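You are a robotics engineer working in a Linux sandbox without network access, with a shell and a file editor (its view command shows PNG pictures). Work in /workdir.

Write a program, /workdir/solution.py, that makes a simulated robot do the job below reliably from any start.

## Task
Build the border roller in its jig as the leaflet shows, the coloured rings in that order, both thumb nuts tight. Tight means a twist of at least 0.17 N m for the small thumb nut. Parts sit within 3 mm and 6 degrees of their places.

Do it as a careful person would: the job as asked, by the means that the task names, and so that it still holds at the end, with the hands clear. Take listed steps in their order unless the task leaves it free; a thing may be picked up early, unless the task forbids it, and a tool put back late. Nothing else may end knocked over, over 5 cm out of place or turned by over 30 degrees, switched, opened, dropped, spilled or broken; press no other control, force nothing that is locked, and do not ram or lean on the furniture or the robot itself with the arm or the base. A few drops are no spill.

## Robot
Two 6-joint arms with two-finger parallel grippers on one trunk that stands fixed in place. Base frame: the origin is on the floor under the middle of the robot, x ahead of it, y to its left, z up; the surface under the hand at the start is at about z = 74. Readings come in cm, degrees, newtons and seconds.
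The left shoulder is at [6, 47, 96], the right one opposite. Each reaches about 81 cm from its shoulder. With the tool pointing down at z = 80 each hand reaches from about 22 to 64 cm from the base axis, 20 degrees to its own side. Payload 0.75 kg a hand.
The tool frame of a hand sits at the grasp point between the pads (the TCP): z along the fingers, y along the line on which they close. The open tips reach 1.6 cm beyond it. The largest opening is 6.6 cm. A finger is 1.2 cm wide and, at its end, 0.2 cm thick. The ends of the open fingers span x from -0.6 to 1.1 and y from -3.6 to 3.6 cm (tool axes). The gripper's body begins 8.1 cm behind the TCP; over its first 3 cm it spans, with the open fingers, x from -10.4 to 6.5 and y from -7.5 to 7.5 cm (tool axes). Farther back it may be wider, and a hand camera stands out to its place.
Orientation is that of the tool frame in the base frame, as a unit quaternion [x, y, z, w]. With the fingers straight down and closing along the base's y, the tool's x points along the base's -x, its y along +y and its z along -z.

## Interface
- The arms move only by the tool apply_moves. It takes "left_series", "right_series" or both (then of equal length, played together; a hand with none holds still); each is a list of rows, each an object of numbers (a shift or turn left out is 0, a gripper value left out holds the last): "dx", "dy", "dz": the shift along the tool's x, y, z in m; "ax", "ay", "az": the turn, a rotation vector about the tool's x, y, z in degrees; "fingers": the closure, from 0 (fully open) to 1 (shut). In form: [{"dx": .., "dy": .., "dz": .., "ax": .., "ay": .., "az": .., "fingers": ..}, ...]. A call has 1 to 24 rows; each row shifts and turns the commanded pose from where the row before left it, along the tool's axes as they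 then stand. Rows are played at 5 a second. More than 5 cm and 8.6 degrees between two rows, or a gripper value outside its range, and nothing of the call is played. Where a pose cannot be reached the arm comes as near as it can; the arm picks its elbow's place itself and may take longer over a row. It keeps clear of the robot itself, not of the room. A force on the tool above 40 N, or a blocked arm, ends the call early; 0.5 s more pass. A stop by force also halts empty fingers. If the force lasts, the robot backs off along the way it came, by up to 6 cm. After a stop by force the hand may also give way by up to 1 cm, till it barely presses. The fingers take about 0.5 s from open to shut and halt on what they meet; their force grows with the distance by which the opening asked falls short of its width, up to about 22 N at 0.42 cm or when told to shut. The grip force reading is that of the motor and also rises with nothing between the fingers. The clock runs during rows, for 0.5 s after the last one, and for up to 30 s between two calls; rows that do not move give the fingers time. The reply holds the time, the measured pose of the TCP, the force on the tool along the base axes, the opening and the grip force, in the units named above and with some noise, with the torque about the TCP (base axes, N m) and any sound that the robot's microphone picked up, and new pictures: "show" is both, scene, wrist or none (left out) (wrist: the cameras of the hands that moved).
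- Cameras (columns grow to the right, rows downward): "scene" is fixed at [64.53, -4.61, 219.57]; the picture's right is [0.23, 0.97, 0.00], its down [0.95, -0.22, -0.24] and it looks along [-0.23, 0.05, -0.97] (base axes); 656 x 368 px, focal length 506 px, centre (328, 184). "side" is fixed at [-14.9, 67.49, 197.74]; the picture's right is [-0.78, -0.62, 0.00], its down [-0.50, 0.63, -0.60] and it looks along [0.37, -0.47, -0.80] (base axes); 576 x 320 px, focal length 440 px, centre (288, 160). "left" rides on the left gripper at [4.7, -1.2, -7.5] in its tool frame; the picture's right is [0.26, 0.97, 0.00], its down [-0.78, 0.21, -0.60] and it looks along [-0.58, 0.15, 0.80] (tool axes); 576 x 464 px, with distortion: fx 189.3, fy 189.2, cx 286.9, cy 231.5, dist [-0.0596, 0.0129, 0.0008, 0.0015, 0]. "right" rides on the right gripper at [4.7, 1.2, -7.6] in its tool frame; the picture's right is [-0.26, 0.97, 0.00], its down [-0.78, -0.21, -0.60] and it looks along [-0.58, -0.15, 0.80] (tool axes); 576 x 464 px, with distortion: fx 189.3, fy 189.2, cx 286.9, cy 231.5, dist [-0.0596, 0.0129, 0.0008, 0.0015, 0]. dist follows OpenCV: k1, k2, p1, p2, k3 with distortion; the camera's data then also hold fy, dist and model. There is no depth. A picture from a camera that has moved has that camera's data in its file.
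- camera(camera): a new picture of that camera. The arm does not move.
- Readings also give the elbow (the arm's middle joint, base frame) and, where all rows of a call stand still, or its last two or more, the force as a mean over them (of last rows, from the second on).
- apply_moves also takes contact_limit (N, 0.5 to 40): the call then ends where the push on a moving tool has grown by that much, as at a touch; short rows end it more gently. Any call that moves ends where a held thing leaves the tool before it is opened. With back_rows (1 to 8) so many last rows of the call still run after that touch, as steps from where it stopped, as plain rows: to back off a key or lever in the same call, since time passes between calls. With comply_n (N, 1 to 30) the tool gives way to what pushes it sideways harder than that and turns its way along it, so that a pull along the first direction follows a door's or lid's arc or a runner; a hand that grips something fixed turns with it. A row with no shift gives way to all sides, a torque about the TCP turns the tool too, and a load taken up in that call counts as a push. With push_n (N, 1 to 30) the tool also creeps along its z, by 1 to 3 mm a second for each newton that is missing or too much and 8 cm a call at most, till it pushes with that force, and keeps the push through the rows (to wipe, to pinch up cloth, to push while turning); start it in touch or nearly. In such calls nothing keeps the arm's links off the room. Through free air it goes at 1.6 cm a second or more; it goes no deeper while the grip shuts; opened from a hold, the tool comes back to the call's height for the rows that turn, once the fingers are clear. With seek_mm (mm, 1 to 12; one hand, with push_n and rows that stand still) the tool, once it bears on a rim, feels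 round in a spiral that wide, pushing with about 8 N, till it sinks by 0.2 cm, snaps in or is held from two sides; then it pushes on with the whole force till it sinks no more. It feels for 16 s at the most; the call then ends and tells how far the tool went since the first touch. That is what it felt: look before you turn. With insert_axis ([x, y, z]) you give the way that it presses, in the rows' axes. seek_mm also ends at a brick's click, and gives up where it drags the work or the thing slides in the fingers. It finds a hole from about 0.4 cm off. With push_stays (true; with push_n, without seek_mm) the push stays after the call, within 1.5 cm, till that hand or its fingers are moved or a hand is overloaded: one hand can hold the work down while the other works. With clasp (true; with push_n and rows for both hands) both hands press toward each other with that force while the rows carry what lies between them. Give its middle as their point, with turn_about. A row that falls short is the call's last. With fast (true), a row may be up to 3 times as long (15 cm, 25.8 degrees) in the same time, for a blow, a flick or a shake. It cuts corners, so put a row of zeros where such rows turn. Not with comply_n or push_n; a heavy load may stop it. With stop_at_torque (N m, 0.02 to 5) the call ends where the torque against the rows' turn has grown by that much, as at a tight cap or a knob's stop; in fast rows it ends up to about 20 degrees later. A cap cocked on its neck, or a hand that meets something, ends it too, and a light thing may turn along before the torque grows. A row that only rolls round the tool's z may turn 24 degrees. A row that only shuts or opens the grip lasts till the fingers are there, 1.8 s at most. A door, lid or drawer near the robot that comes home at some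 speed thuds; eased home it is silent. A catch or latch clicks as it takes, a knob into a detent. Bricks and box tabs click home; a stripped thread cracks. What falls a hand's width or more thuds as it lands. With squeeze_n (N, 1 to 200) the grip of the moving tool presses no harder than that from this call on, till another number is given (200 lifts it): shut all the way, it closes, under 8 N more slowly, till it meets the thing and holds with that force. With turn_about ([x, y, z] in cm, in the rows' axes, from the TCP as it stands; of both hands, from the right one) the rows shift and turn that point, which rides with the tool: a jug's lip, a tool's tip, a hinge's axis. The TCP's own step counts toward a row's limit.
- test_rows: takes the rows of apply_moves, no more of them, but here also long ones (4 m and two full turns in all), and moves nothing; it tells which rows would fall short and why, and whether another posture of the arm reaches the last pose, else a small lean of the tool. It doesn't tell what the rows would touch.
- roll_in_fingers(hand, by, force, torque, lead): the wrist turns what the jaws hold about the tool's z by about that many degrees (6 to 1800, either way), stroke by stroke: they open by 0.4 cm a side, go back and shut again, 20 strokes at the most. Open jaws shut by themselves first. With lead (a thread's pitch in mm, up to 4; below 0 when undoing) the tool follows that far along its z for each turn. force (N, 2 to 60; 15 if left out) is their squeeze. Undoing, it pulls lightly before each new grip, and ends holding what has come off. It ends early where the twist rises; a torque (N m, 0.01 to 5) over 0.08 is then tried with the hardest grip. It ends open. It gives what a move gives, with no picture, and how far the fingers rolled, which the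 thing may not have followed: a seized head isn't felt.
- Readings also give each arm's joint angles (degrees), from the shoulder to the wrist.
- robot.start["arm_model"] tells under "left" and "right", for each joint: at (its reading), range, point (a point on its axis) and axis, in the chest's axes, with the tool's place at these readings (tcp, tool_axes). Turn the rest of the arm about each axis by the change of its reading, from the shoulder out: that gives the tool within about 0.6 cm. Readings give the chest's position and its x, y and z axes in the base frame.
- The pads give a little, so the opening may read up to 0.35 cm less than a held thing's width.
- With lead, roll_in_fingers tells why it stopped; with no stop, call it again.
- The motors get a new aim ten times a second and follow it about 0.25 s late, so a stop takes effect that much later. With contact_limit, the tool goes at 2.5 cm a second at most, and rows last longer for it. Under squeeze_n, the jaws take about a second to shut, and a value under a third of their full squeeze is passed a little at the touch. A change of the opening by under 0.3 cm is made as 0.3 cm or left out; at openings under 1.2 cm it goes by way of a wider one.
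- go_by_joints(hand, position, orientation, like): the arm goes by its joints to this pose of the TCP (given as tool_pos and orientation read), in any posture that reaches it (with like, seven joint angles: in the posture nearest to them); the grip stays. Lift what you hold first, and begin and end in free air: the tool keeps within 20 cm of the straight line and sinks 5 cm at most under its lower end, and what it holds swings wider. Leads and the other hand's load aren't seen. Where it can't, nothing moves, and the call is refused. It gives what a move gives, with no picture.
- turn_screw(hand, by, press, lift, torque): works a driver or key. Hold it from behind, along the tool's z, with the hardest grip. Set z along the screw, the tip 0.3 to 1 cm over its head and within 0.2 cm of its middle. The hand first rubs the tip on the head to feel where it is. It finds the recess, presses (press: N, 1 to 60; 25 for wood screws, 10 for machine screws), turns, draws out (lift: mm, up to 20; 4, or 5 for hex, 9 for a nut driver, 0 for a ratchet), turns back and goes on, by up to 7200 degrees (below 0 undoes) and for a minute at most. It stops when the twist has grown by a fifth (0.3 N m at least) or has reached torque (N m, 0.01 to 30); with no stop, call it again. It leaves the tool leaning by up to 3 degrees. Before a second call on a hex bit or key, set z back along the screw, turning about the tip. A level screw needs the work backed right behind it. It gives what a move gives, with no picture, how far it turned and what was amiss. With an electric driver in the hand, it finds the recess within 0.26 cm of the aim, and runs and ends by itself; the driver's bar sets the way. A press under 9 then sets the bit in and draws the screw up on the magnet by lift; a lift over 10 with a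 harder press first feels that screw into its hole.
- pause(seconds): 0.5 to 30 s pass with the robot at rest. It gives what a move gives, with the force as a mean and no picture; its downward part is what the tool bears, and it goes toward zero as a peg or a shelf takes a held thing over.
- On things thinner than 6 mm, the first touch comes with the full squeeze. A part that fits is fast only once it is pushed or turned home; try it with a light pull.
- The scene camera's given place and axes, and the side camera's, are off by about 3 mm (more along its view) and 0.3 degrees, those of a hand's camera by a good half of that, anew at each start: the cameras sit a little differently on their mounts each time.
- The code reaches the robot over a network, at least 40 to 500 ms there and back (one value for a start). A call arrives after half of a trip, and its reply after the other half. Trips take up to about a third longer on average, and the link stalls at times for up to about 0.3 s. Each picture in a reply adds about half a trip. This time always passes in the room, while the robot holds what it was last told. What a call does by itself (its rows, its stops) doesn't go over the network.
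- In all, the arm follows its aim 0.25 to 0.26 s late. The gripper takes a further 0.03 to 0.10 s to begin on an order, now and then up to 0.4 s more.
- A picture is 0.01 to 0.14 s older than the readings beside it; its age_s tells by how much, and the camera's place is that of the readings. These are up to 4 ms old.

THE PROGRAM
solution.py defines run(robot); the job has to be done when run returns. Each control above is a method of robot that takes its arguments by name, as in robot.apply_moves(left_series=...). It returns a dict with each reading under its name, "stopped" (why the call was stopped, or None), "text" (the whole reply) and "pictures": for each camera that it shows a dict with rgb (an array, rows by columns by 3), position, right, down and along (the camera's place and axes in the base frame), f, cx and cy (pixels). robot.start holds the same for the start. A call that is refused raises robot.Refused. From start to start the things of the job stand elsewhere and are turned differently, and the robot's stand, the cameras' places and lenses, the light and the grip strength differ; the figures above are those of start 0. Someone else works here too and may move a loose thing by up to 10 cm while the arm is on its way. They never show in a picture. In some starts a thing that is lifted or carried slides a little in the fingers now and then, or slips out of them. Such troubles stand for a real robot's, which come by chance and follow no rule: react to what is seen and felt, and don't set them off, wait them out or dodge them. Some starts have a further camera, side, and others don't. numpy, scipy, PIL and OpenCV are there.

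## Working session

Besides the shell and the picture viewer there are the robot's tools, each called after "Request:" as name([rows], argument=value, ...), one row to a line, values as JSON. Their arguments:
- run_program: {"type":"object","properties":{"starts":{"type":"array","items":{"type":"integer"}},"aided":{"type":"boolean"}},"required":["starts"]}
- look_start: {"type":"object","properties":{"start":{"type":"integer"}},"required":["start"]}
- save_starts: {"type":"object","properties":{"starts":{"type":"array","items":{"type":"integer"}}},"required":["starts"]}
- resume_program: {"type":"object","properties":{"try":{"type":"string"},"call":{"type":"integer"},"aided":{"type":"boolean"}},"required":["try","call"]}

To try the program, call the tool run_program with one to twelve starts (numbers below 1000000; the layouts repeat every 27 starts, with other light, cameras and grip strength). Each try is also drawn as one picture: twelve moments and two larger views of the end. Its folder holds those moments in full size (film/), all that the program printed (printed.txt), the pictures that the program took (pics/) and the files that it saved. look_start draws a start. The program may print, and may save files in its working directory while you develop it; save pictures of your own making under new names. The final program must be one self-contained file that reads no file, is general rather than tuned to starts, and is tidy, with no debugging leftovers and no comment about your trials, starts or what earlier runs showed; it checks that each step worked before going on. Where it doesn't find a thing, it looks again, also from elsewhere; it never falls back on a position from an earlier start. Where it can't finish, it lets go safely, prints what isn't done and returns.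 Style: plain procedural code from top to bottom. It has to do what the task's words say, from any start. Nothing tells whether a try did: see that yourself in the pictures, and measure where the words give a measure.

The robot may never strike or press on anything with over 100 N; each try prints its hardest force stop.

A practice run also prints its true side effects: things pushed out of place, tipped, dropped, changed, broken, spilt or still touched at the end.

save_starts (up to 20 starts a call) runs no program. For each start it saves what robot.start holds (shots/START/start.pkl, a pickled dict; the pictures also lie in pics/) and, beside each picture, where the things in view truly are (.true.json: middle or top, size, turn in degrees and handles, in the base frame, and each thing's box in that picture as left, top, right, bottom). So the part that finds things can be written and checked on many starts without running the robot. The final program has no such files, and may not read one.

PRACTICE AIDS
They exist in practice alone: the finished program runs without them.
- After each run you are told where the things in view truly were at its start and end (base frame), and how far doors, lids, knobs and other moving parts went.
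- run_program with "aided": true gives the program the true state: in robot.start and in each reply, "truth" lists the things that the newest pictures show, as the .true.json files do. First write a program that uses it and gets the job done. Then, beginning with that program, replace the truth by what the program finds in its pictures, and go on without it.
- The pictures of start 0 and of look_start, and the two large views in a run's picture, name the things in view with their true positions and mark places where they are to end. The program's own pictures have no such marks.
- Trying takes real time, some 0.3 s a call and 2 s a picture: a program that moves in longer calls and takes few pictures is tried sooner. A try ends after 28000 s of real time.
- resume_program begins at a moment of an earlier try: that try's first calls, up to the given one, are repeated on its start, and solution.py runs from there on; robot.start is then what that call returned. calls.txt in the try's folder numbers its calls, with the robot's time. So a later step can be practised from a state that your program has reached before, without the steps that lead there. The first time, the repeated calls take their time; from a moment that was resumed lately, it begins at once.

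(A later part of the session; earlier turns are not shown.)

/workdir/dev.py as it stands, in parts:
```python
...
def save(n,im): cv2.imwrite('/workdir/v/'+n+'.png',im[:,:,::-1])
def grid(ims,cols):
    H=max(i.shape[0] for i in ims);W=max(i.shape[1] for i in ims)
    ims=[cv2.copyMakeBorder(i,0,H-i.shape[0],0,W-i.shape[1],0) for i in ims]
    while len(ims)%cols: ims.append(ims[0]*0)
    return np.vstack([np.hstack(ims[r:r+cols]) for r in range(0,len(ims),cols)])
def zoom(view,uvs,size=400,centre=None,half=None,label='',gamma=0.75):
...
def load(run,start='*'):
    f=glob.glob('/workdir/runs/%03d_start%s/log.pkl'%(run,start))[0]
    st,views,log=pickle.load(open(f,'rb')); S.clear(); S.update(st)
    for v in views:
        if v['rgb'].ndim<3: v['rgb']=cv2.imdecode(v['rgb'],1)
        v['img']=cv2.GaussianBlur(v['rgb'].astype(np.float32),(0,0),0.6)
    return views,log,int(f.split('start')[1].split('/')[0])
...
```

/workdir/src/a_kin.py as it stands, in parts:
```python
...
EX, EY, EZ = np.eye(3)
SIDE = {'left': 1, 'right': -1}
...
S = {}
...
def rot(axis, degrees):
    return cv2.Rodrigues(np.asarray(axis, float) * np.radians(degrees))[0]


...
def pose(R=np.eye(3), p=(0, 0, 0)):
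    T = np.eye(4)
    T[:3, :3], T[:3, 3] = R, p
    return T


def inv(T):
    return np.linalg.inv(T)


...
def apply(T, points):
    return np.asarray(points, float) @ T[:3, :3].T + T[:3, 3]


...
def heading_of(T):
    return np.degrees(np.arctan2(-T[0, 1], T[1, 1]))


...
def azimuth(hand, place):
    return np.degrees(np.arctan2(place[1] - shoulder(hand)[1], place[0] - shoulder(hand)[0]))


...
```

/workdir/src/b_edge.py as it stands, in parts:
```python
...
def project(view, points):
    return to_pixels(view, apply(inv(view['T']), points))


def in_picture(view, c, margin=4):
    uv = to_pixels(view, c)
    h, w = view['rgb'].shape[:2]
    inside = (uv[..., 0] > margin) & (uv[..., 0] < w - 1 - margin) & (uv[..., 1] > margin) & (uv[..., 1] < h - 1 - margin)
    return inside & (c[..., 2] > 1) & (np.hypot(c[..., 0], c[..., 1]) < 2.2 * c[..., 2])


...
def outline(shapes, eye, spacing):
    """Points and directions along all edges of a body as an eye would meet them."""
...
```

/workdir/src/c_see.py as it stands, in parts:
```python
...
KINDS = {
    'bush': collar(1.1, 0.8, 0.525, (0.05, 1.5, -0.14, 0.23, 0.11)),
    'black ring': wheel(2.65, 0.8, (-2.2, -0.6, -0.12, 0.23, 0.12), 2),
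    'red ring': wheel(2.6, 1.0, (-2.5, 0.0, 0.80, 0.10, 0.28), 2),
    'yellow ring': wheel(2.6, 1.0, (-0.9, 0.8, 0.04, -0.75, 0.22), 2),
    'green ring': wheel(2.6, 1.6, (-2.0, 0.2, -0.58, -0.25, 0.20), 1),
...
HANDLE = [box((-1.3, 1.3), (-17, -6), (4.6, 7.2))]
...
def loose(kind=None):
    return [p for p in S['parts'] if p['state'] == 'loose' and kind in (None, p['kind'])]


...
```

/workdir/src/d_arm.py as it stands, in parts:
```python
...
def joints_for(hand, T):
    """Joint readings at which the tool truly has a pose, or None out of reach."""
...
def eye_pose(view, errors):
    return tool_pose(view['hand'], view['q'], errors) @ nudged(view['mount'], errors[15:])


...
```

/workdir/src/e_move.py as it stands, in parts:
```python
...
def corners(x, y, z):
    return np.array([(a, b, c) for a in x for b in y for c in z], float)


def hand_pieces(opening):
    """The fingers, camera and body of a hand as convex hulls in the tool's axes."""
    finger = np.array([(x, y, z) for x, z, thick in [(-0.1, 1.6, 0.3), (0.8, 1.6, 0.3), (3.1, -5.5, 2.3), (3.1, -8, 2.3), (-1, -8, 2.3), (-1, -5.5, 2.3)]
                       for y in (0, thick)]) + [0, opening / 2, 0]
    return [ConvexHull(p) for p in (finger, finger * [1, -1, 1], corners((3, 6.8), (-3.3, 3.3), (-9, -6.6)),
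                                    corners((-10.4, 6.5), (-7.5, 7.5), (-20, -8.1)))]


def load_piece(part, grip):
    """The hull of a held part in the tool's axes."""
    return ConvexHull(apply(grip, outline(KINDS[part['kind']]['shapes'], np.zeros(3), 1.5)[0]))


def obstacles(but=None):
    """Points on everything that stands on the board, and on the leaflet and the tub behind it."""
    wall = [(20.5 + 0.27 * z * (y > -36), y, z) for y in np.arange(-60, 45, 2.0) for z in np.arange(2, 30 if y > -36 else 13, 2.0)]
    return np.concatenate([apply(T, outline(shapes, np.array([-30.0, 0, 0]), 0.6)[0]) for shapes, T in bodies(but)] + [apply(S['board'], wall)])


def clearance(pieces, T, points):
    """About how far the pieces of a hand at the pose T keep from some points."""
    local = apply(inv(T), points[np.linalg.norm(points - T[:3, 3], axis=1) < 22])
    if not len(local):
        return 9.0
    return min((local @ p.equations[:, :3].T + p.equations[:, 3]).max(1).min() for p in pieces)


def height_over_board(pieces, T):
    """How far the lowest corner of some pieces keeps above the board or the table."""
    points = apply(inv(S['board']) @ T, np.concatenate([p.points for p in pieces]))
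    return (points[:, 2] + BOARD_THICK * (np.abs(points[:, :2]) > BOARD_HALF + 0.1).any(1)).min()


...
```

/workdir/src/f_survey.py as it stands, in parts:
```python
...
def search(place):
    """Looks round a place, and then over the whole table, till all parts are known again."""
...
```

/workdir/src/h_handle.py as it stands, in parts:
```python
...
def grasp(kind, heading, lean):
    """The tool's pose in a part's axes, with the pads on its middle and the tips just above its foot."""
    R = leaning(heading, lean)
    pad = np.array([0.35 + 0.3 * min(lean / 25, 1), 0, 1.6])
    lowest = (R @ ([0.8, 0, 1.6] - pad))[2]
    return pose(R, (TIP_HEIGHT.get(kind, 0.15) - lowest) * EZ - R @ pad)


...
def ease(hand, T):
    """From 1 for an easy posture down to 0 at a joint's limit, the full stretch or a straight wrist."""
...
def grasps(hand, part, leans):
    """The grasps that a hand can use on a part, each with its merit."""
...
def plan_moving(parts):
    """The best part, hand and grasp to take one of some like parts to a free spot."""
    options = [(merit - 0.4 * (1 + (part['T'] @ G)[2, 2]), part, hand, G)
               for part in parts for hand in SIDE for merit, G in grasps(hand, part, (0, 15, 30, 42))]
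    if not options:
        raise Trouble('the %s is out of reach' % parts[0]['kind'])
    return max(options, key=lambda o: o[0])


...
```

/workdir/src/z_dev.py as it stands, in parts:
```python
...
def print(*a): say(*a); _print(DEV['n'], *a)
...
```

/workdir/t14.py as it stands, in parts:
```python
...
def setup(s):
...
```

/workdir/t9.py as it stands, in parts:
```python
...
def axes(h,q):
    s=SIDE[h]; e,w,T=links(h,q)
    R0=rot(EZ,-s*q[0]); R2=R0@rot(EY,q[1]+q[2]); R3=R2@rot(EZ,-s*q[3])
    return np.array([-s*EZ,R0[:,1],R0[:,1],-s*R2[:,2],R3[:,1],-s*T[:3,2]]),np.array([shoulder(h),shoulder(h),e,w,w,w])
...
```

View /workdir/v/a.png

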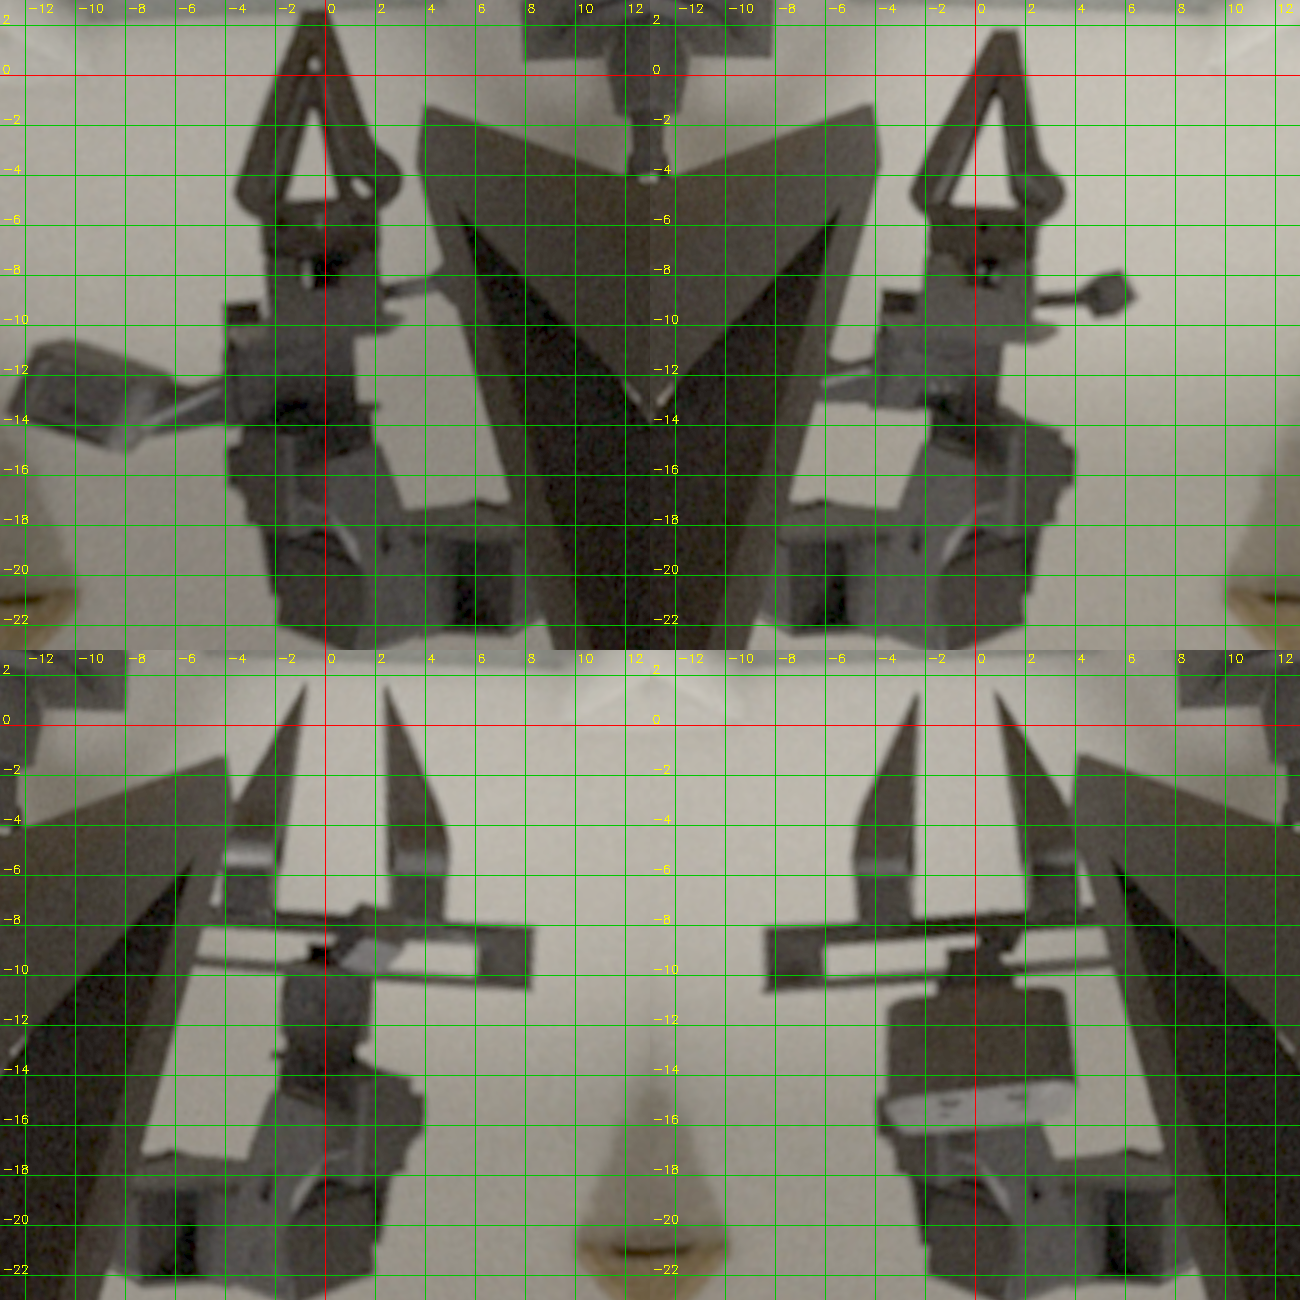

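```bash
cd /workdir; python - <<'E'
import re
s=open('src/e_move.py').read()
a=s.index('def hand_pieces'); b=s.index('def load_piece')
s=s[:a]+'''# The rail of the fingers, the camera, the motor with the wrist, and the box on the hand's back.
HAND_BODY = [ConvexHull(corners(*ranges)) for ranges in [((-2.4, 2.4), (-7.8, 7.8), (-10.6, -7.6)), ((2.4, 6.8), (-2.8, 2.8), (-10, -7.3)),
                                                         ((-4.2, 4.2), (-4.2, 4.2), (-23, -10)), ((-12.6, -4), (-3.8, 3.8), (-15.2, -10.2))]]


def hand_pieces(opening):
    """The fingers and the body of a hand as convex hulls in the tool's axes."""
    profile = [(-0.2, 1.6, 0.3), (0.8, 1.6, 0.3), (3.2, -4.4, 2.3), (2.4, -8, 2.3), (-2.4, -8, 2.3), (-3, -4.4, 2.3)]
    finger = np.array([(x, opening / 2 + y, z) for x, z, thick in profile for y in (0, thick)])
    return [ConvexHull(finger), ConvexHull(finger * [1, -1, 1])] + HAND_BODY


'''+s[b:]
open('src/e_move.py','w').write(s)
s=open('src/h_handle.py').read()
s=s.replace("(0, 15, 30, 42))]","(0, 15, 30, 40, 50))]")
open('src/h_handle.py','w').write(s)
E
cat > pl.sh <<'E'
#!/bin/sh
cd /workdir; python t14.py 0 2 4 6 8 10 12 14 16 18 20 22 24 26 > /tmp/a.txt 2>&1 & python t14.py 1 3 5 7 9 11 13 15 17 19 21 23 25 > /tmp/b.txt 2>&1; wait
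cat /tmp/a.txt /tmp/b.txt | sort -n | python -c "
import sys,re
for l in sys.stdin:
    p=l.strip().split(', '); print(p[0].split(' s ')[0], [x for x in p if '**' in x or re.search(r'[LRlr]-?0\.[0-5]',x) or (x.startswith('stroke') and int(x[7:])<110)], sum('>' in x for x in p))"
E
chmod +x pl.sh; ./pl.sh
```

```text
0 8 ['bla L0.5/-33'] 2
1 8 ['yel L0.5/1', 'nut R0.5/4', 'nut r0.1>L1.0/-5'] 2
2 7 ['yel L0.5/-15'] 2
3 10 ['**bush the bush is out of reach [62.4  3.  74.9]', '**side plate second [43.   1.  74.9]', 'stroke 90', 'stroke 100'] 4
4 13 ['cor L0.5/2', '**side plate second [43.   1.  74.9]', 'stroke 90', 'nut r-0.0>L0.9/2', 'stroke 100'] 6
5 6 [] 1
6 6 [] 1
7 4 ['cor L0.5/-5', '**bush the bush is out of reach [54.3  1.1 74.9]', 'nut R0.5/1'] 1
8 7 ['cor l0.3>L0.8/-5'] 3
9 9 ['**nut the nut is out of reach [58.  -0.9 74.9]'] 5
10 11 ['yel L0.5/-82', 'bla r0.0>L0.9/-10', '**nut the nut is out of reach [56.4  4.1 74.9]'] 6
11 6 ['bus r0.1>L0.9/-5'] 2
12 8 ['bla r0.0>L0.9/-5'] 4
13 5 [] 1
14 9 ['bus r0.2>L0.9/-15', '**nut the nut is out of reach [50.3  5.5 74.9]'] 3
15 8 [] 3
16 7 ['nut l-0.1>L1.0/-2', '**nut the nut is out of reach [61.2 -4.7 74.9]'] 3
17 6 ['nut R0.5/1'] 2
18 6 ['nut R0.5/5'] 2
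19 10 ['**nut the nut is out of reach [58.   6.4 74.9]'] 5
20 7 ['red r0.5>L0.9/-35', '**black ring the black ring is out of reach [59.6 -0.3 74.9]'] 3
21 6 [] 1
22 10 ['**red ring the red ring is out of reach [61.5 -8.8 74.9]', '**side plate second [43.   1.  74.9]', 'stroke 90', 'stroke 100'] 4
23 10 ['yel L0.5/-40', '**side plate second [ 34.  -12.   74.9]'] 3
24 6 ['**bush the bush is out of reach [59.  -0.9 74.9]'] 2
25 7 ['red R0.5/33', '**nut the nut is out of reach [58.1  1.8 74.9]'] 2
26 11 ['red r0.2>L0.9/-47'] 3
```

```bash
cd /workdir; cat > t31.py <<'E'
import sys
exec(open('t14.py').read().split("if __name__")[0])
for s,kind,xy in [(3,'bush',(62.4,3)),(7,'bush',(54.3,1.1)),(9,'nut',(58,-.9)),(10,'nut',(56.4,4.1)),(14,'nut',(50.3,5.5)),(16,'nut',(61.2,-4.7)),(19,'nut',(58,6.4)),(20,'black ring',(59.6,-.3)),(22,'red ring',(61.5,-8.8)),(24,'bush',(59,-.9)),(25,'nut',(58.1,1.8)),(4,'nut',None),(1,'nut',(60.1,-5)),(12,'black ring',(61.7,-6.1)),(10,'black ring',(59.5,-3.7))]:
    setup(s)
    for part in loose(kind):
      if xy is None or np.linalg.norm(part['T'][:2,3]-xy)<1:
        o=[]
        for hand in SIDE:
            g=grasps(hand,part,(0,10,20,30,40,50,56))
            if g:
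                m,G=max(g,key=lambda o:o[0]); T=part['T']@G
                o.append('%s %.2f lean %.0f hd %.0f ease %.2f'%(hand,m,np.degrees(np.arccos(-T[2,2])),heading_of(T)-azimuth(hand,T[:3,3]),ease(hand,T)))
        near=min(np.linalg.norm((p['T']-part['T'])[:2,3]) for p in loose() if p is not part)
        print(s,kind,'board',S['board'][:2,3],'in frame',apply(inv(S['frame']),part['T'][:3,3]),'near %.1f'%near,o)
E
python t31.py
```

```text
3 bush board [51. -1.] in frame [ 7.9 -0.2  0. ] near 9.9 []
7 bush board [46. -1.] in frame [ 4.8 -2.1  0. ] near 8.5 []
9 nut board [46.  4.] in frame [ 8.5 -9.1  0. ] near 13.1 []
10 nut board [46.  4.] in frame [ 6.9 -4.1  0. ] near 8.4 []
14 nut board [41.  4.] in frame [ 5.8 -2.7  0. ] near 9.1 ['left 0.29 lean 30 hd -64 ease 0.48']
16 nut board [46. -1.] in frame [11.7 -7.9  0. ] near 7.5 []
19 nut board [46.  4.] in frame [ 8.5 -1.8  0. ] near 16.0 ['left 0.25 lean 40 hd -44 ease 0.25']
20 black ring board [46. -1.] in frame [10.1 -3.5  0. ] near 9.4 []
22 red ring board [51. -1.] in frame [  7. -12.   0.] near 11.0 []
24 bush board [46. -1.] in frame [ 9.5 -4.1  0. ] near 12.3 []
25 nut board [46. -1.] in frame [ 8.6 -1.4  0. ] near 8.2 []
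4 nut board [51. -1.] in frame [ -8.8 -12.5   0. ] near 11.6 ['left 0.71 lean 40 hd -1 ease 0.71', 'right 1.00 lean 10 hd 2 ease 1.00']
4 nut board [51. -1.] in frame [ 11.9 -14.9   0. ] near 6.3 ['right 0.11 lean 50 hd 28 ease 0.17']
1 nut board [46. -1.] in frame [10.6 -8.2  0. ] near 6.2 ['right 0.14 lean 30 hd 14 ease 0.14']
12 black ring board [46. -1.] in frame [12.2 -9.3  0. ] near 11.3 ['right 0.14 lean 40 hd 24 ease 0.26']
10 black ring board [46.  4.] in frame [ 10.  -11.9   0. ] near 8.4 ['right 0.06 lean 30 hd 11 ease 0.06']
```

```bash
cd /workdir; cat > t31.py <<'E'
import sys
exec(open('t14.py').read().split("if __name__")[0])
for s,kind,xy in [(3,'bush',(62.4,3)),(7,'bush',(54.3,1.1)),(9,'nut',(58,-.9)),(10,'nut',(56.4,4.1)),(14,'nut',(50.3,5.5)),(16,'nut',(61.2,-4.7)),(19,'nut',(58,6.4)),(20,'black ring',(59.6,-.3)),(22,'red ring',(61.5,-8.8)),(24,'bush',(59,-.9)),(25,'nut',(58.1,1.8)),(4,'nut',(66.4,-11.7)),(1,'nut',(60.1,-5)),(12,'black ring',(61.7,-6.1)),(10,'black ring',(59.5,-3.7))]:
    setup(s)
    for part in loose(kind):
      if np.linalg.norm(part['T'][:2,3]-xy)<1:
        o=[]
        pieces,points=hand_pieces(min(KINDS[kind]['width']+1.2,6.59)),obstacles(part)
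        for hand in SIDE:
          best=(-9,)
          for lean in range(10,66,5):
            for h in range(0,360,4):
                T=part['T']@grasp(kind,h,lean); q=joints_for(hand,T)
                if q is None or q[2]<28 or height_over_board(pieces,T)<0: continue
                c=[clearance([p],T,points) for p in pieces]
                best=max(best,(round(min(c),2),lean,round(heading_of(T)),round(q[2]),int(np.argmin(c)),round(height_over_board(pieces[2:],T),1)))
          o.append((hand,best))
        print(s,kind,'board',S['board'][:2,3],'in frame',apply(inv(S['frame']),part['T'][:3,3])[:2],o)
E
python t31.py
```

```text
3 bush board [51. -1.] in frame [ 7.9 -0.2] [('left', (-1.03, 55, -27, 60, 1, 0.3)), ('right', (-9,))]
7 bush board [46. -1.] in frame [ 4.8 -2.1] [('left', (-0.45, 55, -41, 80, 3, 0.3)), ('right', (-0.91, 55, 7, 56, 1, 0.3))]
9 nut board [46.  4.] in frame [ 8.5 -9.1] [('left', (-1.26, 45, -65, 48, 2, 2.5)), ('right', (-0.07, 35, 63, 40, 2, 4.3))]
10 nut board [46.  4.] in frame [ 6.9 -4.1] [('left', (-0.84, 40, -88, 44, 2, 3.4)), ('right', (-1.29, 40, 40, 41, 2, 3.4))]
14 nut board [41.  4.] in frame [ 5.8 -2.7] [('left', (0.66, 25, -119, 36, 3, 6.0)), ('right', (-0.46, 40, 85, 42, 2, 3.4))]
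16 nut board [46. -1.] in frame [11.7 -7.9] [('left', (-9,)), ('right', (0.32, 45, 73, 43, 2, 2.5))]
19 nut board [46.  4.] in frame [ 8.5 -1.8] [('left', (1.49, 45, -90, 43, 2, 2.5)), ('right', (-9,))]
20 black ring board [46. -1.] in frame [10.1 -3.5] [('left', (-0.65, 45, -50, 50, 2, 2.2)), ('right', (-1.06, 45, 66, 43, 2, 2.2))]
22 red ring board [51. -1.] in frame [  7. -12.] [('left', (-9,)), ('right', (-0.86, 55, 79, 51, 0, 0.3))]
24 bush board [46. -1.] in frame [ 9.5 -4.1] [('left', (-0.71, 45, -50, 51, 2, 2.2)), ('right', (-0.83, 40, 66, 41, 2, 3.1))]
25 nut board [46. -1.] in frame [ 8.6 -1.4] [('left', (-0.96, 35, -42, 50, 2, 4.3)), ('right', (-1.3, 45, 62, 46, 2, 2.5))]
4 nut board [51. -1.] in frame [ 11.9 -14.9] [('left', (-9,)), ('right', (0.81, 50, 64, 47, 2, 1.6))]
1 nut board [46. -1.] in frame [10.6 -8.2] [('left', (-9,)), ('right', (0.43, 30, 58, 37, 2, 5.2))]
12 black ring board [46. -1.] in frame [12.2 -9.3] [('left', (-9,)), ('right', (0.77, 30, 46, 37, 2, 4.9))]
10 black ring board [46.  4.] in frame [ 10.  -11.9] [('left', (-3.82, 55, -52, 50, 4, 0.3)), ('right', (0.14, 30, 52, 38, 2, 4.9))]
```

```bash
cd /workdir; cat > t31.py <<'E'
import sys
exec(open('t14.py').read().split("if __name__")[0])
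def grasp2(kind,h,lean,tilt):
    G=grasp(kind,0,lean); c=np.array([0,0,0.15+abs(np.sin(np.radians(tilt)))*KINDS[kind]['radius']])
    return pose(rot(EZ,h))@pose(rot(EX,tilt),c)@pose(p=-0.15*EZ)@G
for s,kind,xy in [(3,'bush',(62.4,3)),(7,'bush',(54.3,1.1)),(9,'nut',(58,-.9)),(10,'nut',(56.4,4.1)),(14,'nut',(50.3,5.5)),(16,'nut',(61.2,-4.7)),(16,'nut',(59.1,2.5)),(19,'nut',(58,6.4)),(20,'black ring',(59.6,-.3)),(22,'red ring',(61.5,-8.8)),(24,'bush',(59,-.9)),(25,'nut',(58.1,1.8)),(4,'nut',(66.4,-11.7)),(1,'nut',(60.1,-5)),(12,'black ring',(61.7,-6.1)),(10,'black ring',(59.5,-3.7)),(26,'red ring',(62.3,-6.1))]:
    setup(s)
    for part in loose(kind):
      if np.linalg.norm(part['T'][:2,3]-xy)<1:
        o=[]; S['parts']=[part]
        pieces,points=hand_pieces(min(KINDS[kind]['width']+1.2,6.59)),obstacles(part)
        for tilts in ((0,),(-12,-6,6,12)):
         for hand in SIDE:
          best=(-9,)
          for tilt in tilts:
           for lean in range(10,60,5):
            for h in range(0,360,5):
                T=part['T']@grasp2(kind,h,lean,tilt); q=joints_for(hand,T)
                if q is None or q[2]<30 or height_over_board(pieces[2:],T)<0.5: continue
                c=[clearance([p],T,points) for p in pieces]
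                best=max(best,(round(min(c),1),lean,round(heading_of(T)),tilt,round(q[2]),int(np.argmin(c))))
          if best[0]>-2: o.append((hand[0],best))
        print(s,kind,'in frame',apply(inv(S['frame']),part['T'][:3,3])[:2],o)
E
python t31.py
```

```text
3 bush in frame [ 7.9 -0.2] [('l', (0.5, 50, -61, 0, 48, 2)), ('l', (0.9, 50, -66, 6, 49, 2))]
7 bush in frame [ 4.8 -2.1] [('l', (0.6, 45, -88, 0, 49, 1)), ('r', (-1.0, 50, 7, 0, 53, 2)), ('l', (0.7, 50, -78, -12, 53, 1)), ('r', (-1.0, 50, 2, 6, 53, 1))]
9 nut in frame [ 8.5 -9.1] [('l', (-1.0, 55, -75, 0, 49, 2)), ('r', (-0.0, 35, 65, 0, 39, 2)), ('l', (-0.6, 50, -85, 12, 47, 2)), ('r', (0.4, 40, 60, 12, 41, 3))]
10 nut in frame [ 6.9 -4.1] [('l', (0.6, 55, -88, 0, 54, 1)), ('r', (-1.3, 50, 67, 0, 48, 2)), ('l', (0.5, 50, -103, 12, 46, 1)), ('r', (-1.1, 40, 72, -12, 42, 2))]
14 nut in frame [ 5.8 -2.7] [('l', (1.1, 55, -109, 0, 54, 1)), ('r', (-0.5, 40, 86, 0, 41, 2)), ('l', (1.5, 30, -139, 12, 40, 5)), ('r', (-0.5, 45, 81, 6, 46, 0))]
16 nut in frame [11.7 -7.9] [('r', (0.3, 40, 69, 0, 40, 2)), ('r', (1.0, 40, 54, 12, 43, 2))]
16 nut in frame [ 9.6 -0.7] [('l', (1.8, 55, -76, 0, 52, 2)), ('r', (-1.3, 50, 59, 0, 47, 4)), ('l', (2.3, 50, -86, 12, 51, 2)), ('r', (-1.2, 45, 69, -12, 44, 2))]
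19 nut in frame [ 8.5 -1.8] [('l', (2.1, 55, -85, 0, 55, 2)), ('l', (2.1, 50, -90, 6, 54, 2))]
20 black ring in frame [10.1 -3.5] [('l', (-0.3, 50, -65, 0, 48, 2)), ('r', (-1.0, 45, 65, 0, 44, 2)), ('l', (0.0, 40, -45, -12, 40, 2)), ('r', (-0.2, 50, 60, 12, 47, 2))]
22 red ring in frame [  7. -12.] [('r', (-0.9, 40, 16, 0, 61, 0)), ('r', (-0.4, 20, 6, 12, 35, 3))]
24 bush in frame [ 9.5 -4.1] [('l', (-0.6, 45, -51, 0, 50, 2)), ('r', (-1.0, 40, 64, 0, 43, 2)), ('l', (-0.6, 45, -46, -12, 49, 2)), ('r', (-0.2, 45, 59, 12, 45, 2))]
25 nut in frame [ 8.6 -1.4] [('l', (1.5, 55, -77, 0, 54, 2)), ('r', (-1.3, 50, 68, 0, 48, 2)), ('l', (1.9, 50, -92, 12, 46, 5)), ('r', (-1.1, 40, 63, -6, 42, 2))]
4 nut in frame [ 11.9 -14.9] [('r', (1.0, 55, 66, 0, 49, 2)), ('r', (1.5, 35, 36, 12, 39, 5))]
1 nut in frame [10.6 -8.2] [('r', (0.4, 30, 57, 0, 38, 2)), ('r', (0.9, 40, 62, 12, 41, 2))]
12 black ring in frame [12.2 -9.3] [('r', (0.7, 35, 62, 0, 40, 2)), ('r', (1.4, 35, 47, 12, 41, 1))]
10 black ring in frame [ 10.  -11.9] [('r', (0.1, 30, 53, 0, 38, 2)), ('r', (1.1, 35, 53, 12, 40, 2))]
26 red ring in frame [12.8 -9.3] [('r', (1.1, 55, 48, 0, 50, 1)), ('r', (1.3, 45, 45, -12, 37, 1))]
```

```bash
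cd /workdir; python -c "
import pickle
s=pickle.load(open('shots/3/start.pkl','rb'))
for j in s['arm_model']['left']['joints'] if isinstance(s['arm_model']['left'],dict) else s['arm_model']['left']: print(j)
print(s['arm_model']['left'].keys())
"; cat kin0.py | head -40
```

```text
import numpy as np
from scipy.spatial.transform import Rotation as Rot

def rot(axis, deg):
    return Rot.from_rotvec(np.asarray(axis, float) * np.radians(deg)).as_matrix()

X, Y, Z = np.eye(3)
def fk(hand, q):
    s = 1 if hand == 'left' else -1
    R = rot(Z, -s * q[0]) @ rot(Y, q[1])
    p = np.array([6, 47 * s, 96.0]) + R @ [5.955, 0, 30]
    R = R @ rot(Y, q[2])
    p = p + R @ [0, 0, 30]
    R = R @ rot(Z, -s * q[3]) @ rot(Y, q[4]) @ rot(Z, -s * q[5])
    return p + R @ [0, 0, 19.99], R

def ik(hand, p, R):
    s = 1 if hand == 'left' else -1
    w = np.asarray(p) - 19.99 * R[:, 2] - [6, 47 * s, 96.0]
    a = np.degrees(np.arctan2(w[1], w[0]))
    h = np.hypot(w[0], w[1]); d = np.linalg.norm(w)
    L1 = np.hypot(5.955, 30); o = np.degrees(np.arctan2(5.955, 30))
    c = (d * d - L1 * L1 - 900) / (60 * L1)
    if c > 1: return None
    e = np.arccos(c)
    up = np.arctan2(h, w[2]) - np.arctan2(30 * np.sin(e), L1 + 30 * c)
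    q2 = np.degrees(up) - o; q3 = np.degrees(e) + o
    M = (rot(Z, a) @ rot(Y, q2 + q3)).T @ R
    q5 = np.degrees(np.arccos(M[2, 2])); q4 = np.degrees(np.arctan2(M[1, 2], M[0, 2])); q6 = np.degrees(np.arctan2(M[2, 1], -M[2, 0]))
    return np.array([-s * a, q2, q3, -s * q4, q5, -s * q6])

def elbow(hand, q):
    s = 1 if hand == 'left' else -1
    return np.array([6, 47 * s, 96.0]) + rot(Z, -s * q[0]) @ rot(Y, q[1]) @ [5.955, 0, 30]

def joints(hand, r):
    q0 = np.delete(np.array(r[hand + '_joint angles'], float), 2)
    Rm = Rot.from_quat(r[hand + '_orientation']).as_matrix()
    def res(q):
        p, R = fk(hand, q)Traceback (most recent call last):
  File "<string>", line 4, in <module>
    for j in s['arm_model']['left']['joints'] if isinstance(s['arm_model']['left'],dict) else s['arm_model']['left']: print(j)
             ~~~~~~~~~~~~~~~~~~~~~~^^^^^^^^^^
KeyError: 'joints'
```

```bash
cd /workdir; python -c "
import pickle,pprint
s=pickle.load(open('shots/3/start.pkl','rb'))
pprint.pprint(s['arm_model']['left'],width=200)
"
```

```text
{'at': [53.37, 23.66, 0.0, 61.62, 0.01, 95.72, 53.16],
 'axis': [[0.0, 0.0, -1.0], [0.8025, 0.5966, 0.0], [0.0, 0.0, 0.0], [0.8025, 0.5966, 0.0], [-0.5946, 0.7998, -0.0823], [0.8026, 0.5966, -0.0002], [0.0106, -0.0139, 0.9998]],
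 'point': [[6.0, 47.0, -4.8], [6.0, 47.0, 0.0], [6.0, 47.0, 0.0], [16.44, 32.96, 25.09], [28.33, 16.96, 26.73], [34.27, 8.96, 27.55], [34.16, 9.11, 17.08]],
 'range': [[-175.0, 175.0], [-104.0, 70.0], [0.0, 0.0], [2.0, 178.0], [-175.0, 175.0], [-105.0, 126.0], [-175.0, 175.0]],
 'slides': [False, False, False, False, False, False, False],
 'tcp': [34.07, 9.24, 7.58],
 'tool_axes': [[-0.9999, 0.0028, 0.0098], [0.003, 0.9999, 0.0138], [-0.0098, 0.0139, -0.9999]]}
```

```bash
cd /workdir; cat > t32.py <<'E'
exec(open('dev.py').read())
V,log,s=load(24)
F=V[14]['S']['frame']
ims=[]
for v in V[:14]+[v for v in V if v['n'] in (215,322,351,496)]:
    st=V[14]['S'] if v['n']<21 else v['S']
    T=eye_pose(v,st[v['hand']]['errors']) if True else None
    v['T']=T
    c=apply(st['frame'],[0,-11,6]); 
    if not in_picture(v,apply(inv(T),c),40): continue
    d=np.linalg.norm(c-T[:3,3])
    uv=project(v,apply(st['frame'],outline(HANDLE,np.zeros(3),0.3)[0]))
    ims.append((d,zoom(v,[uv],390,label=v['n'])))
save('a',grid([i for d,i in sorted(ims,key=lambda x:x[0])[:8]],4))
E
python t32.py
```

```text
(no output)
```

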